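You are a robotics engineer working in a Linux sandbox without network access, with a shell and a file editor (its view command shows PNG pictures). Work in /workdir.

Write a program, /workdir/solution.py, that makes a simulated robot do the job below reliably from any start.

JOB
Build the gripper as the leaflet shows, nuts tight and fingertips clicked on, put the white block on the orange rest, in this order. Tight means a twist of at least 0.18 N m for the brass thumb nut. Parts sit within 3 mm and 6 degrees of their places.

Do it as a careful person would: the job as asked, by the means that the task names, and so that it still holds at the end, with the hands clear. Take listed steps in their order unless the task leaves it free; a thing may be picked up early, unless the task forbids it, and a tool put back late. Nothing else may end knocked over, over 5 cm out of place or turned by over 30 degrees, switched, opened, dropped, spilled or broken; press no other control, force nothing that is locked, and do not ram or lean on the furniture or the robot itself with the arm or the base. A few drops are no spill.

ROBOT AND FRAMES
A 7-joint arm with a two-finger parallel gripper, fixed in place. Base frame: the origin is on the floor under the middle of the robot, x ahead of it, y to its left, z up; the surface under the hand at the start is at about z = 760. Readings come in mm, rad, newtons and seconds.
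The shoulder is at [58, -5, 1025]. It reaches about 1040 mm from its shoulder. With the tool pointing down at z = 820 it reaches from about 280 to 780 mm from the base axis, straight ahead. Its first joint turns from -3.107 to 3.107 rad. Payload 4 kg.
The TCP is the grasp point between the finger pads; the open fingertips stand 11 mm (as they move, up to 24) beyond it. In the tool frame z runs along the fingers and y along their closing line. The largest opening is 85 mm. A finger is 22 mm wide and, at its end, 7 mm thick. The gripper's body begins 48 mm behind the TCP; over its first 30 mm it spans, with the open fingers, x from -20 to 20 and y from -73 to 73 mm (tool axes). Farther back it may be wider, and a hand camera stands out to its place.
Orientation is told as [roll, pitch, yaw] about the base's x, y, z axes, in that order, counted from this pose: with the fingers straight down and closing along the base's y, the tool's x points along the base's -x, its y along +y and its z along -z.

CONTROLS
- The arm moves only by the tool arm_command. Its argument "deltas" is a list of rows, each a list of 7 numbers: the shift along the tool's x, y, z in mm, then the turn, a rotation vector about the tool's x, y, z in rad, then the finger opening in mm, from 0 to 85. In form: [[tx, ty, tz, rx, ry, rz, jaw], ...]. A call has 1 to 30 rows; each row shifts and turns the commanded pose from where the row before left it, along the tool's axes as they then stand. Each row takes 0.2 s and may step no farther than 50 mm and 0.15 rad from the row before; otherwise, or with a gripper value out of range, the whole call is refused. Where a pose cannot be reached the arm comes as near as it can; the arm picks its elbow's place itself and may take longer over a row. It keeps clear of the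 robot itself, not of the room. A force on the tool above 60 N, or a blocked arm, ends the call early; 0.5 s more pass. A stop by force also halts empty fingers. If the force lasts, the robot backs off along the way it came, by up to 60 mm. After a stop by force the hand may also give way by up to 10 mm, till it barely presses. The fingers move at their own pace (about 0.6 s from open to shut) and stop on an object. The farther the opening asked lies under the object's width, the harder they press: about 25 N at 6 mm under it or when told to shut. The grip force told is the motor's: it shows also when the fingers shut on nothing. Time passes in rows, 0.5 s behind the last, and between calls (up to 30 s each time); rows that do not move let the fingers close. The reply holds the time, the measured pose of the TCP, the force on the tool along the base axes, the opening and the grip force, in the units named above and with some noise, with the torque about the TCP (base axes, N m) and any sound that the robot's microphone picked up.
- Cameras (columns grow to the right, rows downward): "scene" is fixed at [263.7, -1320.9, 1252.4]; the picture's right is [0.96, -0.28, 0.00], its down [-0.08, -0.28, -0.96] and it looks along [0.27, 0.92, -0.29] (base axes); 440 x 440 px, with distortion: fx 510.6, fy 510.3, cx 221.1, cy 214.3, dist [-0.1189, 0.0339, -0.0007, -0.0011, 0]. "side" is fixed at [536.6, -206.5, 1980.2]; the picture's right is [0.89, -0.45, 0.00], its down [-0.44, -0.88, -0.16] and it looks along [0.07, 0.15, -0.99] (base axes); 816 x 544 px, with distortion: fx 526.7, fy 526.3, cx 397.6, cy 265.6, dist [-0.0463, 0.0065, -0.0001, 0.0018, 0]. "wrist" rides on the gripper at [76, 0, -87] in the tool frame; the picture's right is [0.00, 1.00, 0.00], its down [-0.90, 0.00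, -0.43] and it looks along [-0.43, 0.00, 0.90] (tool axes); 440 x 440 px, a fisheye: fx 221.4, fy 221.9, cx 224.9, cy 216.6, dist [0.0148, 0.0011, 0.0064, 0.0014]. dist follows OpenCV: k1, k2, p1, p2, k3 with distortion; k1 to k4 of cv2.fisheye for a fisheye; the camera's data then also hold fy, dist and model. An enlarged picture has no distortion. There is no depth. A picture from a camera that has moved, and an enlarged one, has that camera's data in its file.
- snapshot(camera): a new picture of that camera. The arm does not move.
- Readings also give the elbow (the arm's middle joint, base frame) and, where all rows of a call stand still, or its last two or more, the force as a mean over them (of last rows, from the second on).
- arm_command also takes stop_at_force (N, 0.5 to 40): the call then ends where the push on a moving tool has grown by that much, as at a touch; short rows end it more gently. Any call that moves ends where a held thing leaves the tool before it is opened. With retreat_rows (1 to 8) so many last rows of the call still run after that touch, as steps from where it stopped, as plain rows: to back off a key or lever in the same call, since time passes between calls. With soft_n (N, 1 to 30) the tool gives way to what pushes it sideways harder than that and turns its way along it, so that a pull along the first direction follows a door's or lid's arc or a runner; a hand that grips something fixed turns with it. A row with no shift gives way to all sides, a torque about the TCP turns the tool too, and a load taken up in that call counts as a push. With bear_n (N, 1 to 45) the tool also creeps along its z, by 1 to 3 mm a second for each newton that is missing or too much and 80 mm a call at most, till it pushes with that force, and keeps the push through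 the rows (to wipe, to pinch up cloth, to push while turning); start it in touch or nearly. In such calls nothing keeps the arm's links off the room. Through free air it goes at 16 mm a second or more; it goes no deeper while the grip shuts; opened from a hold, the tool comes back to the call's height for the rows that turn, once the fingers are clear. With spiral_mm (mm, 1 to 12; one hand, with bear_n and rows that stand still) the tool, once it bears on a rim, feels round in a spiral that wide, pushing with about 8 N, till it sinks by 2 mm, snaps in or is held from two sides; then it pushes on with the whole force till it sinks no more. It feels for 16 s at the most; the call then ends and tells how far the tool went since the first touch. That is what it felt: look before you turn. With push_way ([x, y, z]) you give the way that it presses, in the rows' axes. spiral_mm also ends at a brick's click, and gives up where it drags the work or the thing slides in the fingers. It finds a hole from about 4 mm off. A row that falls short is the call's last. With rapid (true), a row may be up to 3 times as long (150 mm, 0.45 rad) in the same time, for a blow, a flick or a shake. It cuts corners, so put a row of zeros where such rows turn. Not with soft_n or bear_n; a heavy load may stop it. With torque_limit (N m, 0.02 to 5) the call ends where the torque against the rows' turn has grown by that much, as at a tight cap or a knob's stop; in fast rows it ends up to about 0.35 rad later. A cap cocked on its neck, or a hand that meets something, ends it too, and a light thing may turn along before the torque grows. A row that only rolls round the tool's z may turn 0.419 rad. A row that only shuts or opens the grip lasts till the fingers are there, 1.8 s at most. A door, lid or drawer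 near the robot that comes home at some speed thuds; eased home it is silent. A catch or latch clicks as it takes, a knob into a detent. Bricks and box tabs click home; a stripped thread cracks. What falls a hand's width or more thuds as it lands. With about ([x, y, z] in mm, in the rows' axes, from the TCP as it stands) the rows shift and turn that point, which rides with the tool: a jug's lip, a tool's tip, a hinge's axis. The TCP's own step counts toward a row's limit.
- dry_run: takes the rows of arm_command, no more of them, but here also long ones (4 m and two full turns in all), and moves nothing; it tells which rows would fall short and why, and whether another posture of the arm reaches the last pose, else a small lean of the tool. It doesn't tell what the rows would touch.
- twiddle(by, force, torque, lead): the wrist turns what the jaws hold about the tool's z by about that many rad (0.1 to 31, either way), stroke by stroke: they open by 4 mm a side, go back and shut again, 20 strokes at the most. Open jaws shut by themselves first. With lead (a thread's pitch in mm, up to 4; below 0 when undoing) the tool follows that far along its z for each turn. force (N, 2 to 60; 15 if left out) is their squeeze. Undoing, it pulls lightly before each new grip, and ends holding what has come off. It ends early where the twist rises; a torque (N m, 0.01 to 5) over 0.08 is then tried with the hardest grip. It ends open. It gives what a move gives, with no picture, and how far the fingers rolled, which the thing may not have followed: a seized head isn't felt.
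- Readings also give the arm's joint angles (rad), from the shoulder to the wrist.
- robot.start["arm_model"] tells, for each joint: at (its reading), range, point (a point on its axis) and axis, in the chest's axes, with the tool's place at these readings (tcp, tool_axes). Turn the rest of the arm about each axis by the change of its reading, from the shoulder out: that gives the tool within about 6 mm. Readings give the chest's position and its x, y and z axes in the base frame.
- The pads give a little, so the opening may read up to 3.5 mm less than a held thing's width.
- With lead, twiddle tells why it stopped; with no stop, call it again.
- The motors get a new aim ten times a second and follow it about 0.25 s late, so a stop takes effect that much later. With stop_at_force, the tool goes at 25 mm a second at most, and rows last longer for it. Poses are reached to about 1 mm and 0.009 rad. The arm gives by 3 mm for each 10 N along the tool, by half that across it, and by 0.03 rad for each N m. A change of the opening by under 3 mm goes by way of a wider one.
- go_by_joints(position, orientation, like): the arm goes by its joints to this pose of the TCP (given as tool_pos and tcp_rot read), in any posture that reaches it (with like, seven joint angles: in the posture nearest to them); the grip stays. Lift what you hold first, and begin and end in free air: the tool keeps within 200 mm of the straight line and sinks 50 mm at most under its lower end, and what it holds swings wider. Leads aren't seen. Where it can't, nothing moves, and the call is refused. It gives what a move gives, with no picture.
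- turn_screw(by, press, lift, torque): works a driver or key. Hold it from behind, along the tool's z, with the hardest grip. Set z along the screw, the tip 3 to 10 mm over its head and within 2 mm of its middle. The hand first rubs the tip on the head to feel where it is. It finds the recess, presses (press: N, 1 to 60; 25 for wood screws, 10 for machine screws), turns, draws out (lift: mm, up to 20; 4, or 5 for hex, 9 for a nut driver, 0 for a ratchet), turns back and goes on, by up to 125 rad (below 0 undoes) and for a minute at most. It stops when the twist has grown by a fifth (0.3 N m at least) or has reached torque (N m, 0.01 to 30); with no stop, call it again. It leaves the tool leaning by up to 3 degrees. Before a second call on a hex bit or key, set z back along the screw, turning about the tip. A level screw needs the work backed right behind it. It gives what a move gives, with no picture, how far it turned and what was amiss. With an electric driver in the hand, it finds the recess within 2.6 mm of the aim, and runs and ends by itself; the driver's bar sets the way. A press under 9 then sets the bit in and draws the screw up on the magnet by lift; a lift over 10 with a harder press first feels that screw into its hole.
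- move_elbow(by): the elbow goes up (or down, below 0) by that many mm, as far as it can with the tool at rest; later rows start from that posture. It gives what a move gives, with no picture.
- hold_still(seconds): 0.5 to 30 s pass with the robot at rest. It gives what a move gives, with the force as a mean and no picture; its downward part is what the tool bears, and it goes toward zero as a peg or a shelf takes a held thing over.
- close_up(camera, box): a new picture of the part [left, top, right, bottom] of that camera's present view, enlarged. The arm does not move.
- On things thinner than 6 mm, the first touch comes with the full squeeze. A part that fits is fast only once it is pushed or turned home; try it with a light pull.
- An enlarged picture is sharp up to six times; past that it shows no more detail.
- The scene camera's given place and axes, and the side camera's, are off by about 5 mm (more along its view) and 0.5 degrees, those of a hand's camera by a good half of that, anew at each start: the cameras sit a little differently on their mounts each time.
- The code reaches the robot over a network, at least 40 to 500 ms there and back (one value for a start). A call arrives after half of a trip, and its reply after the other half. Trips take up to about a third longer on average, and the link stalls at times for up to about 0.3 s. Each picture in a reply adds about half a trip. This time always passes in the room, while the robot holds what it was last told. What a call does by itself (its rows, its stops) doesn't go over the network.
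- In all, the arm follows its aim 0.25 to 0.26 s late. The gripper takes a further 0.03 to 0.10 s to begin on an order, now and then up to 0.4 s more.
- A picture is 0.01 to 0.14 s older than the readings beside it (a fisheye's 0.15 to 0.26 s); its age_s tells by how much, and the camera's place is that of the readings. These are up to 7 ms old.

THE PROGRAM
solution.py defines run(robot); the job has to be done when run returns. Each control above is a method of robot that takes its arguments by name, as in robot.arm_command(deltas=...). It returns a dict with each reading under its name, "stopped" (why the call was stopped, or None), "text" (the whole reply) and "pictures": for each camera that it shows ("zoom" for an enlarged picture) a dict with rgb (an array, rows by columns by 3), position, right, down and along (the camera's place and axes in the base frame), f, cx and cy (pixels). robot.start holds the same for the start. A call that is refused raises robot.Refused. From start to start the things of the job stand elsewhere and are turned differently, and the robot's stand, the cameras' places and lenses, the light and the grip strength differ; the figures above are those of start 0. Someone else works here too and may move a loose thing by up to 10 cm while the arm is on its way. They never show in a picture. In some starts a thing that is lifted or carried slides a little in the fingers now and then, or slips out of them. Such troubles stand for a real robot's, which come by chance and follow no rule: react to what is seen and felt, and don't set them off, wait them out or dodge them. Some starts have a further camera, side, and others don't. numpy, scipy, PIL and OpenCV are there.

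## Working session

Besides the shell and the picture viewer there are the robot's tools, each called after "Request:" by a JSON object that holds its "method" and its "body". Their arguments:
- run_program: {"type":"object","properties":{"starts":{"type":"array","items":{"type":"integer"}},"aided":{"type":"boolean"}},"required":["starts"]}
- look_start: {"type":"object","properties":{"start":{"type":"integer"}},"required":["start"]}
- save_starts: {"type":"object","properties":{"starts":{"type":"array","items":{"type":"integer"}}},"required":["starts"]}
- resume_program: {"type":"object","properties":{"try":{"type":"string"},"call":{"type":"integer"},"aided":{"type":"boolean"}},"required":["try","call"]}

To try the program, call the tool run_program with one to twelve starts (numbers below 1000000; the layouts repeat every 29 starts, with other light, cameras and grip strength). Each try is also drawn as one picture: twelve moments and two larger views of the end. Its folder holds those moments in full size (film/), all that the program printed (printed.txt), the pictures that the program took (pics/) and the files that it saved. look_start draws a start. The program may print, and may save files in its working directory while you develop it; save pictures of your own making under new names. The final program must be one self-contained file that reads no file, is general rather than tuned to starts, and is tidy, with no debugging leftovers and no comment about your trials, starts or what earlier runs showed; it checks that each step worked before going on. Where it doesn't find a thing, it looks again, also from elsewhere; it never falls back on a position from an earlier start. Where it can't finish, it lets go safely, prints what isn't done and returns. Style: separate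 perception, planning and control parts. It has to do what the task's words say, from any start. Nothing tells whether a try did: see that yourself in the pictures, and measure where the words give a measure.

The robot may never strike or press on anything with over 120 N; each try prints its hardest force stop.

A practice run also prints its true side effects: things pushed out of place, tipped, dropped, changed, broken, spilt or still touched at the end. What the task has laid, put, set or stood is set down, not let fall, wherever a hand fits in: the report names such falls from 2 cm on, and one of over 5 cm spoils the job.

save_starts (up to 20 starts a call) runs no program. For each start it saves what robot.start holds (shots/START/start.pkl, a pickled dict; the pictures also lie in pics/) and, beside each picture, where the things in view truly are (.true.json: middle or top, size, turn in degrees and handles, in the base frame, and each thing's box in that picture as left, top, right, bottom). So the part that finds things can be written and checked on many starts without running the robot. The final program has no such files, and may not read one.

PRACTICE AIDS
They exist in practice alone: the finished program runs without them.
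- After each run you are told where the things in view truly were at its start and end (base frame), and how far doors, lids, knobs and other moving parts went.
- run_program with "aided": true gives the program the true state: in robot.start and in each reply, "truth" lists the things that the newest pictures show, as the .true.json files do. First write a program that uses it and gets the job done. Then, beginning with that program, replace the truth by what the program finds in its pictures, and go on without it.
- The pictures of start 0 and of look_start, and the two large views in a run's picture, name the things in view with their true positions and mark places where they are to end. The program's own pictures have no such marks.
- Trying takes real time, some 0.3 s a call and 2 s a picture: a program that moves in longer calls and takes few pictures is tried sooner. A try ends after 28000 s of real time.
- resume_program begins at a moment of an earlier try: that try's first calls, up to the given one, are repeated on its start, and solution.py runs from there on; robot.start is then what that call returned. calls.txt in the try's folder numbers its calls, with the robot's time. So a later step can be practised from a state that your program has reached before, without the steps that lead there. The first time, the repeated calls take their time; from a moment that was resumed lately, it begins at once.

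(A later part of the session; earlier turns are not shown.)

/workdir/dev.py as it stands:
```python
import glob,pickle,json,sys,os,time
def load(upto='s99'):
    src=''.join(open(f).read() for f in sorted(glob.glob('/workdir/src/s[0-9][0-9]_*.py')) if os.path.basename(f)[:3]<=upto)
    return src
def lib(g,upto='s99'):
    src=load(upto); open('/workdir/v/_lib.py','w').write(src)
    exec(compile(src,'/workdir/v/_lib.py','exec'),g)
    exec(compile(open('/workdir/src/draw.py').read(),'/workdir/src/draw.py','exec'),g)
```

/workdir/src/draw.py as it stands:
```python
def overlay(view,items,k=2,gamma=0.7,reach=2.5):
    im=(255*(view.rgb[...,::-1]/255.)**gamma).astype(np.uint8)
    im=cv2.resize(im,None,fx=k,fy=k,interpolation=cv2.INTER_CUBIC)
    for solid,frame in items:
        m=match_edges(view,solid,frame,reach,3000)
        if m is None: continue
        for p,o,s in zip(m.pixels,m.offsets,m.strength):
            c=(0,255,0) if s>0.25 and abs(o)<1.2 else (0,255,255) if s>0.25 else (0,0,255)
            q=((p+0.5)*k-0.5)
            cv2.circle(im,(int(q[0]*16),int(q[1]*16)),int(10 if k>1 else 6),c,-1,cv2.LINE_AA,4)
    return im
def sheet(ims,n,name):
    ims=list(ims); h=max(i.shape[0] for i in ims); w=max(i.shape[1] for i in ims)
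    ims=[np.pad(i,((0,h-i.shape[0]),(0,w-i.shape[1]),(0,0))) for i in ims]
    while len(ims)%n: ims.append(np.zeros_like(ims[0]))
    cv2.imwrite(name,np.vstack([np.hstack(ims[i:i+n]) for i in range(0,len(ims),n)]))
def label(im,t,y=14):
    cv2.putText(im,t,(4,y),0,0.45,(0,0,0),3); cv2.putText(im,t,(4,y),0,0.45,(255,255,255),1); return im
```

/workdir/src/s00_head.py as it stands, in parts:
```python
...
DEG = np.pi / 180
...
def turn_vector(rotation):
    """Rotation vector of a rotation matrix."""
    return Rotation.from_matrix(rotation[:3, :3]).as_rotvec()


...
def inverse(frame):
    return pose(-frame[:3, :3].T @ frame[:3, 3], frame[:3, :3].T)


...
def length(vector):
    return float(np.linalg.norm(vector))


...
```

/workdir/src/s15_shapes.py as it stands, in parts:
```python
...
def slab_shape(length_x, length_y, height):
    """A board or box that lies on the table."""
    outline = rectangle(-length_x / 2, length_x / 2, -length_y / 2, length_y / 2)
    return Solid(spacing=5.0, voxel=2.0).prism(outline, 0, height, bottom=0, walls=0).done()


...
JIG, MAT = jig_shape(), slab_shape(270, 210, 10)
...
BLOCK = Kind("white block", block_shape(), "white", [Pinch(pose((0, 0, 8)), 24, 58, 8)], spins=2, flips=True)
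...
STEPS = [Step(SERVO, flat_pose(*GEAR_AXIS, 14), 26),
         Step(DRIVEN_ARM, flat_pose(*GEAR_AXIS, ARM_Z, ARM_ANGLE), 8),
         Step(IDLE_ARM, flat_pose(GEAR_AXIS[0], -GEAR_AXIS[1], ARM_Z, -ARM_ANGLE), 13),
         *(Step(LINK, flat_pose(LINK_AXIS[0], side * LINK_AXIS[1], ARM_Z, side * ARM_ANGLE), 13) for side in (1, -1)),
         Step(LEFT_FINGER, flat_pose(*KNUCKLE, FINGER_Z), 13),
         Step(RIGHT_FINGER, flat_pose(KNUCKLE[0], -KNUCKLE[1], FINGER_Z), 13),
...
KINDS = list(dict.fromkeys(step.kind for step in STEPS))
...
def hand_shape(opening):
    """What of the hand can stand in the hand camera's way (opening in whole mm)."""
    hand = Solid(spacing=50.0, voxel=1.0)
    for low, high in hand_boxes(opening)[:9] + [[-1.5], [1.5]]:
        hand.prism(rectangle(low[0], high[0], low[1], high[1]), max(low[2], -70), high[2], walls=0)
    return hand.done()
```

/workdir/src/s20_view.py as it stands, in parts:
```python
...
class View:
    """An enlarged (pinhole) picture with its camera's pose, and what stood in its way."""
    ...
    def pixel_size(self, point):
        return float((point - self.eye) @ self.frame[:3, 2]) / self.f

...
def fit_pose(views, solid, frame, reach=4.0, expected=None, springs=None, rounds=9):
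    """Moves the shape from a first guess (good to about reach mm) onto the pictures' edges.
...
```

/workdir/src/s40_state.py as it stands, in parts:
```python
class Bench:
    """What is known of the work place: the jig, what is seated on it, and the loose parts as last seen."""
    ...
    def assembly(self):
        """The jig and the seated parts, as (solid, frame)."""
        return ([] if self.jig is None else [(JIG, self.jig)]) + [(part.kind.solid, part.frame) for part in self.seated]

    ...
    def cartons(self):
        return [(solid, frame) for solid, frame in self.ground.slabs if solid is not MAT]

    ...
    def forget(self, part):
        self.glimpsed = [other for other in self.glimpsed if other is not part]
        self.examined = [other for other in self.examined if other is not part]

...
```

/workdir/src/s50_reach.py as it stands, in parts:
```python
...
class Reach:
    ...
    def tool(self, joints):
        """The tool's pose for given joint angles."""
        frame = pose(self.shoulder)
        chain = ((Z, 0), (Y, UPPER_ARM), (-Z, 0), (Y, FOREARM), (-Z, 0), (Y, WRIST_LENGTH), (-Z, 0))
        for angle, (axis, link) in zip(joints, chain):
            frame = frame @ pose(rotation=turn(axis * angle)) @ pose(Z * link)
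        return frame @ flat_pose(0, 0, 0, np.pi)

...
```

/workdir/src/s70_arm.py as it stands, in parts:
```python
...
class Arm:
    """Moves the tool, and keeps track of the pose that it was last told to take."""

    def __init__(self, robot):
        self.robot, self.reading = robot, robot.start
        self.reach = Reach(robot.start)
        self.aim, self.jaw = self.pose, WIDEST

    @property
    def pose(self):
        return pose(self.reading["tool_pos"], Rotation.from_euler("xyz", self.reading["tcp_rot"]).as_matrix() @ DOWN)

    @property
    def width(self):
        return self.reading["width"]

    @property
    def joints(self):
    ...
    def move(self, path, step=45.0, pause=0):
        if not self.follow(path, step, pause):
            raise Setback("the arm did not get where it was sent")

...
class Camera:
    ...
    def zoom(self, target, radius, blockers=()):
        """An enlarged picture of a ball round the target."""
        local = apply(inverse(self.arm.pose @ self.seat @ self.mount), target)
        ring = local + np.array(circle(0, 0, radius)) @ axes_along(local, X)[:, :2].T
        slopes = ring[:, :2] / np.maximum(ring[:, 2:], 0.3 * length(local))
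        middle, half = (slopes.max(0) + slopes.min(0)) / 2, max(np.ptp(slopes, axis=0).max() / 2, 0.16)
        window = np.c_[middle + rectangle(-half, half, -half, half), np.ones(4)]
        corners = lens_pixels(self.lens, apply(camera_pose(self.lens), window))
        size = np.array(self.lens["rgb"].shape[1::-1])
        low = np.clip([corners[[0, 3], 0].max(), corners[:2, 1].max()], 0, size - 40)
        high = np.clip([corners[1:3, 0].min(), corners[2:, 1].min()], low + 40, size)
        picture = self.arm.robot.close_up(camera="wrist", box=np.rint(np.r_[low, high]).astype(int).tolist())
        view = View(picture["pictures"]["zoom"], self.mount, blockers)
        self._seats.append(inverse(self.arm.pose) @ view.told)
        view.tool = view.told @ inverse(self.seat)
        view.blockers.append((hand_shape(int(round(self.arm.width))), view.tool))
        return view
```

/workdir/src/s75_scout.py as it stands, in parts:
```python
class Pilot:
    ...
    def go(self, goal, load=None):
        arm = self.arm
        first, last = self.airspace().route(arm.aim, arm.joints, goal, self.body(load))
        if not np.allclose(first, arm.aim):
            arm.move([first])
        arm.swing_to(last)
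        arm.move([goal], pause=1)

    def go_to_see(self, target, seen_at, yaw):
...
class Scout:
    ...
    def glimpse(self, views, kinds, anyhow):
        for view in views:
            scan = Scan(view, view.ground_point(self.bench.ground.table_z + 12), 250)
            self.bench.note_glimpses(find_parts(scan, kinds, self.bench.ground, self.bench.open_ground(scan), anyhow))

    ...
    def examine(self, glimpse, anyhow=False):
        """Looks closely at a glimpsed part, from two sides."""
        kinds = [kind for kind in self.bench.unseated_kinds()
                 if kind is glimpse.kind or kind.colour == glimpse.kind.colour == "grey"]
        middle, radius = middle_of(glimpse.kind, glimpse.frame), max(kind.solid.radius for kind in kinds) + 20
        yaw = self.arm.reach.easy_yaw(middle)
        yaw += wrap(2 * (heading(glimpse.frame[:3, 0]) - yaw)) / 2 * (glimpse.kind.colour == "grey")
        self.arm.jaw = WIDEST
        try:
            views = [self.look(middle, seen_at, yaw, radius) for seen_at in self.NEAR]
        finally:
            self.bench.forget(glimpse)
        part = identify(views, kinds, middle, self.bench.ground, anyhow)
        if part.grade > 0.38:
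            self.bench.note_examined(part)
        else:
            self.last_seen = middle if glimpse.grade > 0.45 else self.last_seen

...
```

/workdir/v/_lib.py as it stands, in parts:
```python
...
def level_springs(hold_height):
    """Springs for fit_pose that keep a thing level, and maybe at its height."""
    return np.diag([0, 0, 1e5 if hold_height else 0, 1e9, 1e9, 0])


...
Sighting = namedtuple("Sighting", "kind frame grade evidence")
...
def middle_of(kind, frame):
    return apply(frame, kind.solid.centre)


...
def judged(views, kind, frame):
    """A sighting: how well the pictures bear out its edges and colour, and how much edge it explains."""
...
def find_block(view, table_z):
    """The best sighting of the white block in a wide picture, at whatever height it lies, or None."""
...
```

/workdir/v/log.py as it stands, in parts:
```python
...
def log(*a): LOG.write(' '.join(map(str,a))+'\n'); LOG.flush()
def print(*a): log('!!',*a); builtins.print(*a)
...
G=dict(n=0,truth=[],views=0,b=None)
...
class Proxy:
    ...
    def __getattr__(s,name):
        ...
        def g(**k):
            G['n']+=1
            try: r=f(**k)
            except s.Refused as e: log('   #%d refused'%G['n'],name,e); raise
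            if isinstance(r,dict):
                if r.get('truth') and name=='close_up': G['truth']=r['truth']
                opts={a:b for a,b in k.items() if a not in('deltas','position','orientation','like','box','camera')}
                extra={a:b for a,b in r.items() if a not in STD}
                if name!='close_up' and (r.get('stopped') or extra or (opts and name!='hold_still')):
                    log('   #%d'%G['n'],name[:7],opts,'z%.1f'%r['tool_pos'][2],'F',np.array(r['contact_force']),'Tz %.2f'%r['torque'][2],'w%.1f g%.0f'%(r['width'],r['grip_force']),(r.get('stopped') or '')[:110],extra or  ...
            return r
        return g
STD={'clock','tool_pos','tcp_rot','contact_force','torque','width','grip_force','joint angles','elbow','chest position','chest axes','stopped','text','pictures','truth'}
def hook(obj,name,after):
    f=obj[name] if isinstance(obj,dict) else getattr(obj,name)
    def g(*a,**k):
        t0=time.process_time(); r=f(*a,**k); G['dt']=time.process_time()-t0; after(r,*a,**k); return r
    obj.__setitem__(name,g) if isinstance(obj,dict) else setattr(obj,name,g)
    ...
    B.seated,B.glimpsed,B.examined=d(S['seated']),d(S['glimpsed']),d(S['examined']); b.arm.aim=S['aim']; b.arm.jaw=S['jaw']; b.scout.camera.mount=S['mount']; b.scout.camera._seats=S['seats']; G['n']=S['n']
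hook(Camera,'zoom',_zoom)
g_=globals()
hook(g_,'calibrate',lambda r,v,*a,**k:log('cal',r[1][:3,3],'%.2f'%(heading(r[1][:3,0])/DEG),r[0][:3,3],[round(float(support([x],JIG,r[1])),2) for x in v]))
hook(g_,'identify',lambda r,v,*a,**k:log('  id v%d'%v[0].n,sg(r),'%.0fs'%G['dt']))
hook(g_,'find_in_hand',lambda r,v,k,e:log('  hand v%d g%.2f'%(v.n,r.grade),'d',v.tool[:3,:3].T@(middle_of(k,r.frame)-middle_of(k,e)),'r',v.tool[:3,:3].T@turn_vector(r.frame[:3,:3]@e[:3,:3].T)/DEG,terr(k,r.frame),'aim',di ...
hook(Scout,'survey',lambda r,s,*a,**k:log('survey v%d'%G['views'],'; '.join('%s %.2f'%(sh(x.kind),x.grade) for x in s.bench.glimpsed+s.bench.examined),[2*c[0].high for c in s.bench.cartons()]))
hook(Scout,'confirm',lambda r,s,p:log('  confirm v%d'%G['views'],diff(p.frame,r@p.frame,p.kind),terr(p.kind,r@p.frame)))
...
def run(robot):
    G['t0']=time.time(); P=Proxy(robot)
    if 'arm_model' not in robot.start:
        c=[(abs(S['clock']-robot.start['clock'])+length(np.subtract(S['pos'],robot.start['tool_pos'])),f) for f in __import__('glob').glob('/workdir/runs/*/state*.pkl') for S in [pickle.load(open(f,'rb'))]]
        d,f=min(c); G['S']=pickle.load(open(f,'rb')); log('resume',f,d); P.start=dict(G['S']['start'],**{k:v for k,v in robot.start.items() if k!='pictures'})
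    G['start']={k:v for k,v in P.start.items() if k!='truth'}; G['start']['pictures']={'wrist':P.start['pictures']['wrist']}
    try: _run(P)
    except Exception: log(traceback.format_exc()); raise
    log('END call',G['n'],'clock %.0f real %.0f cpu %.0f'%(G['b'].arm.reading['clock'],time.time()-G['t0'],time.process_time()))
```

```bash
cd /workdir && cat runs/016_start27/log.txt | cut -c1-260 | head -80; tail -3 runs/016_start27/calls.txt
```

```text
   #2 arm_com {} z1077.8 F [-0.1  0.5 -0.1] Tz -0.03 w85.2 g0  {'mean force': [-0.07, -0.32, 0.18], "joints allow a turn about the tool's z of": [3.142, -3.142]}
   #5 arm_com {} z915.1 F [-0.1  0.9  0.6] Tz 0.03 w85.2 g0  {'mean force': [0.08, 0.12, -0.18], "joints allow a turn about the tool's z of": [1.745, -5.934]}
   #8 arm_com {} z889.5 F [-0.1 -0.2 -0.4] Tz 0.01 w85.2 g0  {'mean force': [0.1, -0.08, 0.21], "joints allow a turn about the tool's z of": [2.094, -5.76]}
   #11 arm_com {} z914.2 F [ 0.8  0.   0.3] Tz 0.00 w85.2 g0  {'mean force': [-0.06, 0.31, -0.08], "joints allow a turn about the tool's z of": [4.189, -4.014]}
   #14 arm_com {} z904.9 F [-0.4  0.  -0.7] Tz -0.04 w85.2 g0  {'mean force': [0.15, -0.04, 0.04], "joints allow a turn about the tool's z of": [6.109, -1.92]}
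   #17 arm_com {} z889.2 F [-1.4  0.1  0.5] Tz -0.01 w85.2 g0  {'mean force': [-0.04, 0.32, -0.05], "joints allow a turn about the tool's z of": [5.585, -2.269]}
cal [ 474.5  194.8  754.8] -91.26 [-1.6  0.4  0.2] [0.67, 0.62, 0.65, 0.7, 0.61]
   #19 arm_com {} z889.2 F [ 0.4 -0.3  0.7] Tz 0.02 w0.0 g22  {'mean force': [-0.04, 0.11, -0.11], "joints allow a turn about the tool's z of": [5.585, -2.269]}
   #21 arm_com {} z854.4 F [-0.1  0.9 -0.2] Tz -0.01 w0.0 g21  {"joints allow a turn about the tool's z of": [4.189, -4.189]}
   #22 arm_com {'stop_at_force': 3} z852.0 F [-0.5  0.4  0.8] Tz 0.00 w0.0 g20 stopped in row 5: the force on the tool changed by as much as was asked; the commanded pose now lies on the ro {"joints allow a turn about the tool's z of": [4.189, -4.014], 'stoppe
   #23 hold_st {'seconds': 0.5} z852.1 F [ 0.6  0.  -0.2] Tz 0.00 w0.0 g22  {'mean force': [0.42, 0.08, 0.23]}
   #24 arm_com {} z875.2 F [ 0.1  0.5 -0.3] Tz 0.02 w0.0 g21  {"joints allow a turn about the tool's z of": [4.189, -4.189]}
cal [ 474.5  194.8  760.2] -91.26 [-1.6  2.6 -4.6] [0.67, 0.62, 0.62, 0.7, 0.61]
   #26 arm_com {} z1050.2 F [-0.5  0.5 -0.6] Tz 0.01 w85.4 g0  {'mean force': [-0.09, -0.06, -0.08], "joints allow a turn about the tool's z of": [2.269, -4.887]}
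   #29 arm_com {} z1041.7 F [-0.6 -0.3  0.1] Tz -0.01 w85.4 g0  {'mean force': [-0.16, -0.23, 0.16], "joints allow a turn about the tool's z of": [1.92, -4.363]}
   #32 arm_com {} z1019.9 F [ 1.1 -1.  -0.1] Tz -0.03 w85.4 g0  {'mean force': [-0.35, -0.25, 0.39], "joints allow a turn about the tool's z of": [2.269, -4.189]}
   #35 arm_com {} z1049.8 F [ 0.2 -0.3  0.5] Tz -0.01 w85.4 g0  {'mean force': [-0.11, 0.09, -0.08], "joints allow a turn about the tool's z of": [2.618, -3.84]}
   #38 arm_com {} z1050.6 F [ 0.   0.5  0. ] Tz -0.01 w85.4 g0  {'mean force': [-0.19, 0.07, 0.05], "joints allow a turn about the tool's z of": [3.665, -3.84]}
   #41 arm_com {} z1050.6 F [-0.7 -0.2  0.6] Tz 0.03 w85.4 g0  {'mean force': [-0.17, -0.06, 0.02], "joints allow a turn about the tool's z of": [3.84, -2.793]}
   #44 arm_com {} z1050.1 F [-0.3  0.8 -0.4] Tz 0.01 w85.4 g0  {'mean force': [-0.1, 0.01, -0.12], "joints allow a turn about the tool's z of": [4.014, -2.269]}
   #47 arm_com {} z1050.3 F [ 0.1  0.   0.4] Tz 0.01 w85.4 g0  {'mean force': [0.0, 0.13, 0.0], "joints allow a turn about the tool's z of": [2.967, -3.316]}
   #50 arm_com {} z1065.7 F [ 0.1 -0.4  0.9] Tz 0.02 w85.4 g0  {'mean force': [-0.02, 0.16, -0.08], "joints allow a turn about the tool's z of": [3.316, -3.142]}
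   #53 arm_com {} z1002.4 F [ 0.   0.3  0.9] Tz -0.01 w85.4 g0  {'mean force': [0.06, 0.06, -0.23], "joints allow a turn about the tool's z of": [3.142, -3.316]}
survey v16 cover 0.82; left finger 0.71; right finger 0.77; seven 0.71; six 0.74; link 0.80; fingertip 0.84; fingertip 0.80; spacer 0.88; servo 0.53; spacer 0.84; thumb nut 0.76; link 0.53; thumb nut 0.84; spacer 0.60; spacer 0.52; right finger 0.34; link 0.41
STEP 0 servo call 54 clock 105 real 161 cpu 39
   #56 arm_com {} z899.0 F [-0.3 -0.6  0. ] Tz 0.03 w85.4 g0  {'mean force': [-0.18, -0.16, 0.0], "joints allow a turn about the tool's z of": [3.491, -3.316]}
   #59 arm_com {} z881.7 F [-0.1  0.3  1. ] Tz 0.03 w85.4 g0  {'mean force': [-0.11, 0.3, 0.17], "joints allow a turn about the tool's z of": [3.142, -3.316]}
  id v17 servo g0.59 [ 483.  605.  793.] t0 err[ 0.9  0.2  0. ] tilt0 2s
   #62 arm_com {} z886.5 F [ 0.3 -0.9  0.1] Tz 0.02 w85.4 g0  {'mean force': [0.38, -0.2, -0.14], "joints allow a turn about the tool's z of": [2.269, -4.363]}
   #65 arm_com {} z874.9 F [-0.2 -1.6  0.5] Tz 0.00 w85.4 g0  {'mean force': [-0.1, -0.12, 0.05], "joints allow a turn about the tool's z of": [2.094, -4.189]}
  id v19 six g0.73 [ 540.  553.  781.] t0 err[ 0.4  0.5  0.7] tilt0 2s
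  to_seat 1.6(g0.1 s0.4 e1.1) w20 o31/27 lean 8/8 4s
   #68 arm_com {} z853.2 F [-0.4  0.1 -0.2] Tz -0.01 w30.7 g0  {"joints allow a turn about the tool's z of": [5.411, -0.873]}
  confirm v21 d[-0.1 -0.1  0. ] r[ 0.  0. -0.] err[ 0.9  0.4  0. ] tilt0
   #70 arm_com {'stop_at_force': 4} z822.8 F [ 0.1  0.   0.2] Tz -0.01 w30.7 g0  {"joints allow a turn about the tool's z of": [5.411, -0.873]}
   #71 arm_com {} z822.4 F [-0.5 -0.6  0.3] Tz 0.02 w20.2 g25  {'mean force': [-0.05, -0.18, 0.02], "joints allow a turn about the tool's z of": [5.411, -0.873]}
   #72 arm_com {} z826.4 F [ 0.  -0.1 -0.5] Tz -0.01 w20.2 g25  {"joints allow a turn about the tool's z of": [5.411, -0.873]}
   #73 arm_com {} z853.0 F [ 0.1  0.5 -1.8] Tz -0.01 w20.2 g25  {"joints allow a turn about the tool's z of": [5.411, -0.873]}
  took w20.2 g25
   #74 arm_com {} z910.8 F [-0.3  1.3 -0.9] Tz -0.02 w20.2 g25  {"joints allow a turn about the tool's z of": [5.411, -0.698]}
   #76 arm_com {} z862.5 F [-1.  -0.2 -1.2] Tz 0.04 w20.2 g25  {"joints allow a turn about the tool's z of": [1.745, -6.109]}
  hand v22 g0.39 d [-0.1  0.  -0.2] r [ 0.   0.3 -0. ] err[ 0.4 -0.2  0.3] tilt0 aim d[ 0.4 -1.  -2.1] r[ 0.  -0.2  0.1]
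   #78 arm_com {} z856.7 F [ 0.4 -0.2 -0.8] Tz -0.02 w20.2 g25  {"joints allow a turn about the tool's z of": [1.745, -6.109]}
   #79 arm_com {'stop_at_force': 5} z825.9 F [ 0.3  0.6  3.4] Tz -0.01 w20.2 g25  {"joints allow a turn about the tool's z of": [1.745, -6.109]}
  release h-0.5 F [ 0.3  0.6  3.4]
   #80 arm_com {} z824.8 F [-1.8 -0.6  3. ] Tz -0.02 w27.0 g1  {'mean force': [-0.79, -0.16, 2.62], "joints allow a turn about the tool's z of": [1.745, -6.109]}
   #81 arm_com {} z853.8 F [-0.6 -0.5  0. ] Tz 0.03 w27.0 g0  {"joints allow a turn about the tool's z of": [1.745, -6.109]}
   #82 arm_com {} z866.9 F [-0.3 -0.7 -0.1] Tz 0.01 w59.8 g0  {'mean force': [-0.06, -0.28, 0.6], "joints allow a turn about the tool's z of": [1.745, -6.109]}
  inspect v23 g0.18 d[ 0.9  0.3  0. ] r[-0. -0.  0.] err[ 0.4  0.3  0. ] tilt0
STEP 1 seven call 83 clock 207 real 281 cpu 49
   #84 arm_com {} z879.0 F [ 0.   0.6  0.4] Tz 0.02 w85.3 g0  {"joints allow a turn about the tool's z of": [1.745, -6.109]}
   #86 arm_com {} z885.7 F [ 0.2 -1.4  0.2] Tz 0.00 w85.3 g0  {'mean force': [0.21, 0.0, 0.08], "joints allow a turn about the tool's z of": [3.665, -3.665]}
   #89 arm_com {} z871.1 F [ 0.2 -1.   0.2] Tz 0.02 w85.3 g0  {'mean force': [-0.29, 0.12, -0.06], "joints allow a turn about the tool's z of": [3.316, -3.491]}
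  id v24 seven g0.63 [ 518.  463.  781.] t0 err[ 0.3 -0.1  0.7] tilt0 2s
  to_seat 0.4(g0.3 s0.1 e0.0) w13 o24/20 lean 0/0 1s
   #92 arm_com {} z825.2 F [ 0.6  0.  -0.2] Tz 0.01 w24.2 g0  {"joints allow a turn about the tool's z of": [3.491, -3.491]}
  confirm v26 d[-0.2  0.1 -0. ] r[-0. -0.  0.] err[ 0.5  0.   0.7] tilt0
   #94 arm_com {'stop_at_force': 4} z795.0 F [-1.3  0.3  0. ] Tz 0.01 w24.2 g0  {"joints allow a turn about the tool's z of": [3.491, -3.491]}
   #95 arm_com {} z795.2 F [ 0.3  0.1  0.4] Tz -0.01 w13.0 g21  {'mean force': [0.16, -0.02, -0.13], "joints allow a turn about the tool's z of": [3.491, -3.491]}
   #96 arm_com {} z798.6 F [ 0.8  0.8 -0.5] Tz 0.04 w13.0 g21  {"joints allow a turn about the tool's z of": [3.491, -3.491]}
   #97 arm_com {} z826.5 F [ 0.   0.   0.5] Tz -0.04 w13.0 g21  {"joints allow a turn about the tool's z of": [3.491, -3.491]}
  took w13.0 g21
   #98 arm_com {} z886.6 F [-0.2  0.4 -0.7] Tz -0.02 w13.0 g22  {"joints allow a turn about the tool's z of": [3.316, -3.491]}
   #100 arm_com {} z852.6 F [ 0.7 -0.2 -0.4] Tz -0.01 w13.0 g21  {"joints allow a turn about the tool's z of": [5.585, -2.094]}
  hand v27 g0.57 d [-0.4  0.  -0.3] r [ 0.  -0.4 -0. ] err[ 0.6  0.4 -0.4] tilt0 aim d[ 0.1 -0.2  1.4] r[-0.2  0.1 -0. ]
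   #102 arm_com {} z847.7 F [ 0.5 -0.1 -0.6] Tz 0.05 w13.0 g21  {"joints allow a turn about the tool's z of": [5.585, -2.094]}
   #103 arm_com {'stop_at_force': 5} z837.3 F [-0.8 -0.3  0.3] Tz -0.01 w13.0 g21  {"joints allow a turn about the tool's z of": [5.585, -2.094]}
  release h-0.2 F [-0.8 -0.3  0.3]
   #104 arm_com {} z837.0 F [-0.3  0.5  0.1] Tz 0.01 w19.8 g0  {'mean force': [0.0, -0.07, 0.28], "joints allow a turn about the tool's z of": [5.585, -2.094]}
   #105 arm_com {} z867.0 F [-0.1 -0.1  0.2] Tz -0.01 w19.8 g0  {"joints allow a turn about the tool's z of": [5.585, -2.094]}
   #106 arm_com {} z881.7 F [ 0.2 -0.8 -0.2] Tz 0.00 w60.1 g0  {'mean force': [0.01, 0.12, 0.63], "joints allow a turn about the tool's z of": [5.585, -2.094]}
  inspect v28 g0.83 d[-0.5  0.3 -0. ] r[ 0.  0. -0.] err[ 0.6 -0.4  0.7] tilt0
STEP 2 six call 107 clock 251 real 341 cpu 52
  to_seat 1.9(g0.5 s0.4 e1.0) w13 o24/20 lean 7/8 2s
   #109 arm_com {} z826.3 F [ 0.2  0.4 -0.1] Tz -0.02 w23.9 g0  {"joints allow a turn about the tool's z of": [5.411, -0.873]}
  confirm v29 d[-0.1  0.1 -0. ] r[ 0. -0.  0.] err[ 0.3  0.6  0.7] tilt0
   #111 arm_com {'stop_at_force': 4} z797.5 F [-0.2 -0.6  0.2] Tz 0.03 w23.9 g0  {"joints allow a turn about the tool's z of": [5.411, -0.873]}
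   #112 arm_com {} z797.8 F [-0.4 -0.1 -0.6] Tz 0.00 w12.8 g24  {'mean force': [0.25, -0.3, 0.09], "joints allow a turn about the tool's z of": [5.411, -0.873]}
   #113 arm_com {} z801.1 F [-0.6  0.3 -0.5] Tz 0.01 w12.8 g23  {"joints allow a turn about the tool's z of": [5.411, -0.873]}
   #114 arm_com {} z827.0 F [ 0.6  0.1 -0.5] Tz 0.01 w12.8 g23  {"joints allow a turn about the tool's z of": [5.411, -0.873]}
182 400.4 s go_by_joints
183 401.5 s arm_command
184 401.8 s close_up
```

```bash
cd /workdir && python - <<'EOF'
p='v/log.py'; s=open(p).read()
s=s.replace("STD={'clock',","STD={'mean force',\"joints allow a turn about the tool's z of\",'stopped in row','clock',")
s=s.replace("extra={a:b for a,b in r.items() if a not in STD}","extra={a:b for a,b in r.items() if a not in STD and not a.startswith('stopped')}\n                if name!='close_up': G['last']=(name,k.get('deltas'))")
s=s.replace("(r.get('stopped') or '')[:110]","(r.get('stopped') or '').replace('the force on the tool changed by as much as was asked; the commanded pose now lies on the ro','FORCE')[:(30 if 'stop_at_force' in k else 300)]")
s=s.replace("(opts and name!='hold_still')","(opts and name!='hold_still' and k.get('stop_at_force')!=4)")
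s=s.replace("hook(Camera,'zoom',_zoom)","""hook(Camera,'zoom',_zoom)
AIM=open('aim.txt','w')
def _aim(r,a,*x,**k):
    e=inverse(a.aim)@a.pose; AIM.write('%d %s %s %s %s\\n'%(G['n'],G['last'][0][:5],k or '',a.pose[:3,3]-a.aim[:3,3],turn_vector(e)/DEG)); AIM.flush()
for n_ in ('follow','swing_to','set_jaw'): hook(Arm,n_,_aim)""")
open(p,'w').write(s)
EOF
cat > v/vw.py <<'EOF'
import dev; from dev import *; dev.lib(globals())
np.set_printoptions(precision=1,suppress=True,linewidth=200)
KN={k.name:k for k in KINDS}
def getv(run,n):
    run=glob.glob('/workdir/runs/'+run+'*')[0] if not os.path.isdir('/workdir/runs/'+run) else '/workdir/runs/'+run
    z=pickle.load(open('%s/vw/%d.pkl'%(run,n),'rb')); S=z['state']; t=z['told']
    B=Bench(); d=lambda l:[Sighting(KN[s[0]],*s[1:]) for s in l]
    B.jig=S['jig']; B.ground.table_z=S['tz']; B.ground.slabs=[(MAT if h is None else slab_shape(2*h[0],2*h[1],h[2]),f) for h,f in S['slabs']]
    B.seated,B.glimpsed,B.examined=d(S['seated']),d(S['glimpsed']),d(S['examined'])
    v=View(dict(rgb=cv2.imdecode(z['jpg'],1),f=z['f'],cx=z['cx'],cy=z['cy'],position=t[:3,3],right=t[:3,0],down=t[:3,1],along=t[:3,2]),z['mount'],B.assembly()+B.cartons())
    v.tool=z['tool']; v.blockers.append((hand_shape(int(round(z['width']))),v.tool)); v.B=B; v.S=S; v.truth=z['truth']; v.n=n
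    return v
if __name__=='__main__':
    ims=[]; k=float(os.environ.get('K',1))
    for a in sys.argv[2:]:
        run,n=(a.split(':') if ':' in a else (sys.argv[1],a)); n=n.rstrip('r'); v=getv(run,int(n)); B=v.B
        items=[(p.kind.solid,p.frame) for p in B.glimpsed+B.examined]
        if v.S['load']: items.append((KN[v.S['load'][0]].solid,v.tool@v.S['load'][1]))
        elif B.jig is not None and len(B.seated)<len(STEPS) and length((v.tool[:3,3]-B.jig[:3,3])[:2])<170: items.append((STEPS[len(B.seated)].kind.solid,B.jig@STEPS[len(B.seated)].seat))
        im=overlay(v,[] if a.endswith('r') else items,k=1); s=480*k/max(im.shape[:2]); ims.append(label(cv2.resize(im,None,fx=s,fy=s,interpolation=cv2.INTER_AREA),a))
    sheet(ims,min(len(ims),int(os.environ.get('N',3))),'v/a.png')
EOF
./py v/vw.py 016_start27 15 16 22 23 27 28; grep -v "joints allow" runs/016_start27/log.txt | sed -n 22,50p | cut -c1-200
```

```text
STEP 2 six call 107 clock 251 real 341 cpu 52
  to_seat 1.9(g0.5 s0.4 e1.0) w13 o24/20 lean 7/8 2s
  confirm v29 d[-0.1  0.1 -0. ] r[ 0. -0.  0.] err[ 0.3  0.6  0.7] tilt0
  took w12.8 g23
  hand v30 g0.49 d [ 0.8  0.   0.5] r [ 0.  -0.4  0. ] err[ 0.3  0.2  0.2] tilt0 aim d[-0.4  0.2 -0.2] r[ 0.1 -0.  -0.2]
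  release h0.0 F [-1.   1.6  4.1]
  inspect v31 g0.77 d[ 0.   0.2  0. ] r[-0.  -0.   0.2] err[ 1.   0.1 -0.3] tilt0
STEP 3 link call 124 clock 288 real 395 cpu 55
  id v32 link g0.77 [ 303.  420.  771.] t0 err[ 0.7  0.3  0.7] tilt0 2s
  to_seat 1.1(g0.8 s0.0 e0.3) w13 o24/20 lean 0/0 2s
  confirm v34 d[-0.2 -0.  -0. ] r[ 0.  -0.   0.1] err[ 0.6  0.1  0.7] tilt0
  took w12.8 g21
  hand v35 g0.60 d [ 0.1  0.2 -0.5] r [-0.   0.1  0. ] err[ 0.1  0.1 -0.4] tilt0 aim d[-0.3  1.6  0.6] r[ 0.  0.  0.]
   #144 hold_st {'seconds': 0.5} z839.2 F [-0.4 -0.3 -0.1] Tz -0.01 w12.8 g21  {'mean force': [-0.06, 0.16, 0.23]}
  release h-0.4 F [-0.4 -0.3 -0.1]
  inspect v36 g0.76 d[ 0.4 -0.5 -0. ] r[ 0.   0.  -0.2] err[ 0.7  0.1 -0.3] tilt0
STEP 4 link call 148 clock 330 real 459 cpu 60
  id v37 link g0.50 [ 384.  549.  781.] t0 err[-0.2  0.2  0.7] tilt0 2s
  id v39 link g0.10 [ 336.  592.  790.] t34 err[-47.5  43.   10.2] tilt0 2s
  to_seat 1.1(g0.8 s0.0 e0.3) w13 o24/20 lean 0/0 1s
  confirm v41 d[ 0.1 -0.  -0. ] r[-0.  -0.  -0.3] err[-0.4  0.2  0.7] tilt0
  took w12.7 g22
  hand v42 g0.28 d [-0.  0. -0.] r [-0.   0.2 -0. ] err[ 0.9 -0.1  1.2] tilt0 aim d[-0.5 -0.1 -0.5] r[ 0.1 -0.  -0.1]
   #174 hold_st {'seconds': 0.5} z840.7 F [-0.2 -0.5  0.1] Tz 0.00 w12.7 g22  {'mean force': [-0.34, -0.06, 0.09]}
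  release h0.8 F [-0.2 -0.5  0.1]
  inspect v43 g0.71 d[-0.   0.2  0. ] r[-0.  0. -0.] err[ 0.3  0.3 -0.3] tilt0
STEP 5 left finger call 178 clock 391 real 544 cpu 65
  id v44 left finger g0.72 [506. -40. 779.] t0 err[ 0.7  0.4  0.5] tilt0 2s
Traceback (most recent call last):
```

View /workdir/v/a.png

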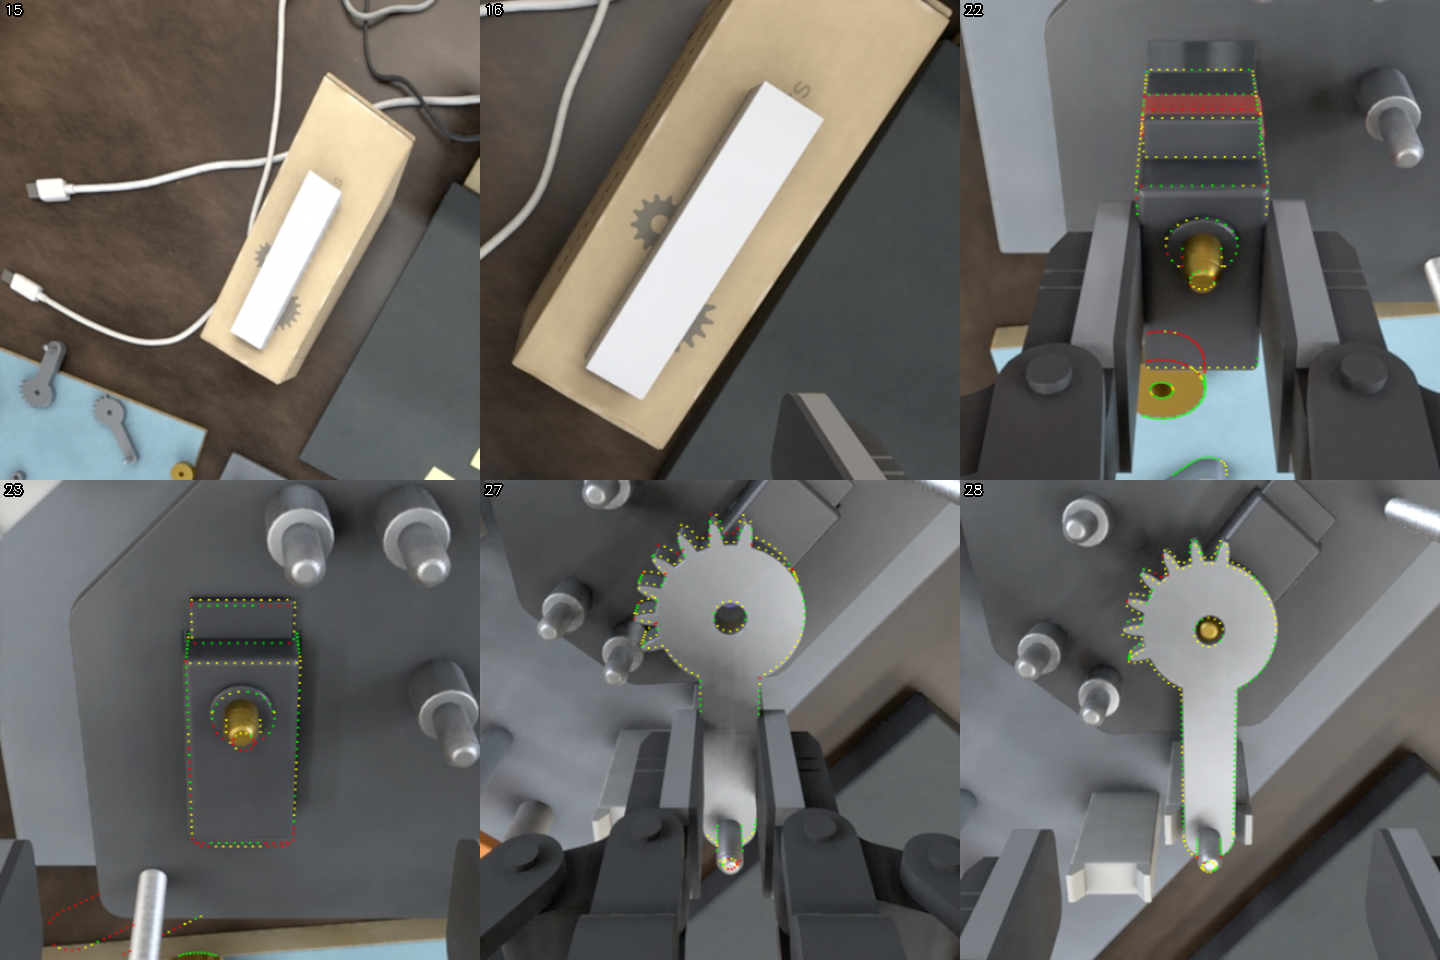

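```bash
cd /workdir && cat > v/d1.py <<'EOF'
import sys; sys.path.insert(0,'v')
from vw import *
a,b=getv('016_start27',15),getv('016_start27',16)
g=find_block(a,760); print(g.grade,middle_of(BLOCK,g.frame),[t['centre'] for t in a.truth if 'block' in t['name']])
for reach in (5,8,12):
    f=fit_pose([a,b],BLOCK.solid,g.frame,reach,springs=level_springs(False),rounds=14); print(middle_of(BLOCK,f),judged([a,b],BLOCK,f).grade,judged([a],BLOCK,f).grade,judged([b],BLOCK,f).grade,a.pixel_size(f[:3,3]),b.pixel_size(f[:3,3]))
sheet([overlay(v,[(BLOCK.solid,f)],k=1) for v in (a,b)],2,'v/a.png'); print(a.rgb.shape)
EOF
./py v/d1.py
```

```text
0.6907859451560497 [740.4 343.4 886.3] [[741.0, 344.0, 883.0]]
[740.6 343.9 884.9] 0.7110618080179291 0.6622703484616226 0.7598532675742355 0.8135795741942878 0.4145592312190723
[740.6 343.9 884.9] 0.7110735792026495 0.662229446673391 0.7599177117319079 0.8135819007841983 0.41456055290854144
[740.6 343.9 884.9] 0.7110427705045554 0.6622215561360685 0.7598639848730425 0.8135824316156318 0.41456088775934263
(440, 440, 3)
```

```bash
cd /workdir && python - <<'EOF'
p='src/s75_scout.py'; s=open(p).read()
s=s.replace('''        middle, radius = middle_of(glimpse.kind''','''        if not kinds:
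            return self.bench.forget(glimpse)
        middle, radius = middle_of(glimpse.kind''')
s=s.replace("        arm.move([goal], pause=1)\n","        arm.move([goal], pause=1 if np.allclose(last, goal) else 3)\n")
open(p,'w').write(s)
p='src/s20_view.py'; s=open(p).read()
s=s.replace('''    @property
    def eye(self):''','''    def coarsen(self, point, size):
        """Shrinks the picture if its pixels at a point are finer than a size."""
        scale = self.pixel_size(point) / size
        if scale < 1:
            self.rgb = cv2.resize(self.rgb, None, fx=scale, fy=scale, interpolation=cv2.INTER_AREA)
            self.f, self.middle = self.f * scale, (self.middle + 0.5) * scale - 0.5

    @property
    def eye(self):''')
open(p,'w').write(s)
p='src/s70_arm.py'; s=open(p).read()
s=s.replace('''        self._seats.append(''','''        view.coarsen(target, 0.3)
        self._seats.append(''')
open(p,'w').write(s)
EOF
./mk v/log.py
```

```text
2184 solution.py
```

Request:
{"method": "resume_program", "body": {"try": "016_start27", "call": 178, "aided": true}}

```text
start 27: the program crashed; ended at 381 s after 0 calls; force stops 0; side effects: none; picture: runs/017_start27/film.png
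truly, at the start (base frame, mm): gripper jig middle [474.0, 195.0, 802.0], turned -91.0 degrees; gripper servo middle [482.0, 605.0, 793.0], turned -172.0 degrees; gear arm middle [518.0, 463.0, 780.0], turned -136.0 degrees; finger link middle [302.0, 420.0, 770.0], turned 68.0 degrees; gripper finger middle [505.0, -40.0, 778.0], turned 115.0 degrees; nylon spacer middle [520.0, -310.0, 770.0], turned -114.0 degrees; gear arm middle [540.0, 553.0, 780.0], turned -4.0 degrees; finger link middle [384.0, 549.0, 780.0], turned 179.0 degrees; gripper finger middle [433.0, -45.0, 778.0], turned -88.0 degrees; nylon spacer middle [302.0, -178.0, 770.0], turned 96.0 degrees; gear cover middle [392.0, -168.0, 774.0], turned 92.0 degrees; fingertip middle [378.0, -281.0, 769.0], turned 105.0 degrees; brass thumb nut middle [508.0, 377.0, 777.0], turned 166.0 degrees; fingertip middle [324.0, 186.0, 769.0], turned -179.0 degrees; brass thumb nut middle [294.0, 317.0, 767.0], turned 40.0 degrees; white block middle [741.0, 344.0, 883.0]
truly, at the end (base frame, mm): gripper jig middle [474.0, 195.0, 802.0], turned -91.0 degrees; gripper servo middle [495.0, 278.0, 797.0], turned -91.0 degrees; gear arm middle [506.0, 250.0, 822.0], turned -52.0 degrees; finger link middle [501.0, 214.0, 823.0], turned -51.0 degrees; gripper finger middle [505.0, -40.0, 778.0], turned 115.0 degrees; nylon spacer middle [520.0, -310.0, 770.0], turned -114.0 degrees; gear arm middle [446.0, 251.0, 823.0], turned -131.0 degrees; finger link middle [448.0, 216.0, 823.0], turned -132.0 degrees; gripper finger middle [433.0, -45.0, 778.0], turned -88.0 degrees; nylon spacer middle [302.0, -178.0, 770.0], turned 96.0 degrees; gear cover middle [392.0, -168.0, 774.0], turned 92.0 degrees; fingertip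 middle [378.0, -281.0, 769.0], turned 105.0 degrees; brass thumb nut middle [508.0, 377.0, 777.0], turned 166.0 degrees; fingertip middle [324.0, 186.0, 769.0], turned -179.0 degrees; brass thumb nut middle [294.0, 317.0, 767.0], turned 40.0 degrees; white block middle [741.0, 344.0, 883.0]
Traceback (most recent call last):
  File "solution.py", line 2181, in run
    G['start']={k:v for k,v in P.start.items() if k!='truth'}; G['start']['pictures']={'wrist':P.start['pictures']['wrist']}
                                                                                               ~~~~~~~~~~~~~~~~~~~^^^^^^^^^
KeyError: 'wrist'
```

```bash
cd /workdir && python - <<'EOF'
p='v/log.py'; s=open(p).read()
a=s.index("    if 'arm_model' not in"); b=s.index("    G['start']={k:v")
s=s[:a]+'''    if robot.start.get('clock',99)>5:
        f=open('/workdir/v/resume.txt').read().split(); G['S']=pickle.load(open('/workdir/runs/%s/state%s.pkl'%tuple(f[:2]),'rb')); log('resume',f,np.subtract(G['S']['pos'],robot.start['tool_pos']))
        if len(f)>2: G['stop']=int(f[2])
        P.start=dict(G['S']['start'],**{k:v for k,v in robot.start.items() if k!='pictures'})
        if 'tool_pos' not in robot.start: P.start.update(robot.hold_still(seconds=0.5)); P.start['pictures']=G['S']['start']['pictures']
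'''+s[b:]
s=s.replace("log('resume',f,np.subtract(G['S']['pos'],robot.start['tool_pos']))","log('resume',f)")
open(p,'w').write(s)
EOF
echo "016_start27 5" > v/resume.txt; ./mk v/log.py; sed -n 175,179p runs/016_start27/calls.txt; head -3 runs/016_start27/calls.txt; wc -l runs/016_start27/calls.txt; ls runs/016_start27/vw | wc -l
```

```text
2186 solution.py
175 387.6 s arm_command
176 389.2 s arm_command
177 390.7 s arm_command
178 391.0 s close_up
179 396.5 s go_by_joints
1 6.9 s go_by_joints
2 8.0 s arm_command
3 8.3 s close_up
184 runs/016_start27/calls.txt
45
```

Request:
{"method": "resume_program", "body": {"try": "016_start27", "call": 178, "aided": true}}

```text
start 27: the program ran to its end; ended at 1390 s after 347 calls; force stops 0; side effects: none; picture: runs/018_start27/film.png
truly, at the start (base frame, mm): gripper jig middle [474.0, 195.0, 802.0], turned -91.0 degrees; gripper servo middle [482.0, 605.0, 793.0], turned -172.0 degrees; gear arm middle [518.0, 463.0, 780.0], turned -136.0 degrees; finger link middle [302.0, 420.0, 770.0], turned 68.0 degrees; gripper finger middle [505.0, -40.0, 778.0], turned 115.0 degrees; nylon spacer middle [520.0, -310.0, 770.0], turned -114.0 degrees; gear arm middle [540.0, 553.0, 780.0], turned -4.0 degrees; finger link middle [384.0, 549.0, 780.0], turned 179.0 degrees; gripper finger middle [433.0, -45.0, 778.0], turned -88.0 degrees; nylon spacer middle [302.0, -178.0, 770.0], turned 96.0 degrees; gear cover middle [392.0, -168.0, 774.0], turned 92.0 degrees; fingertip middle [378.0, -281.0, 769.0], turned 105.0 degrees; brass thumb nut middle [508.0, 377.0, 777.0], turned 166.0 degrees; fingertip middle [324.0, 186.0, 769.0], turned -179.0 degrees; brass thumb nut middle [294.0, 317.0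, 767.0], turned 40.0 degrees; white block middle [741.0, 344.0, 883.0]
truly, at the end (base frame, mm): gripper jig middle [474.0, 195.0, 802.0], turned -91.0 degrees; gripper servo middle [495.0, 278.0, 797.0], turned -91.0 degrees; gear arm middle [506.0, 250.0, 822.0], turned -51.0 degrees; finger link middle [502.0, 214.0, 823.0], turned -50.0 degrees; gripper finger middle [517.0, 176.0, 829.0], turned -91.0 degrees; nylon spacer middle [439.0, 317.0, 810.0], turned 155.0 degrees; gear arm middle [446.0, 251.0, 823.0], turned -131.0 degrees; finger link middle [448.0, 215.0, 823.0], turned -131.0 degrees; gripper finger middle [434.0, 178.0, 829.0], turned -91.0 degrees; nylon spacer middle [514.0, 315.0, 810.0], turned -146.0 degrees; gear cover middle [477.0, 277.0, 824.0], turned -91.0 degrees; fingertip middle [445.0, 139.0, 837.0], turned -91.0 degrees; brass thumb nut middle [440.0, 316.0, 836.0], turned 166.0 degrees; fingertip middle [504.0, 137.0, 837.0], turned -91.0 degrees; brass thumb nut middle [514.0, 315.0, 836.0], turned -176.0 degrees; white block middle [741.0, 344.0, 883.0]
white block: the fingers did not close on it
white block: the fingers did not close on it
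white block: the fingers did not close on it
white block: the fingers did not close on it
white block: the fingers did not close on it
white block: the fingers did not close on it
white block: the fingers did not close on it
white block: the fingers did not close on it
white block: the fingers did not close on it
Stopped: the white block could not be fitted
```

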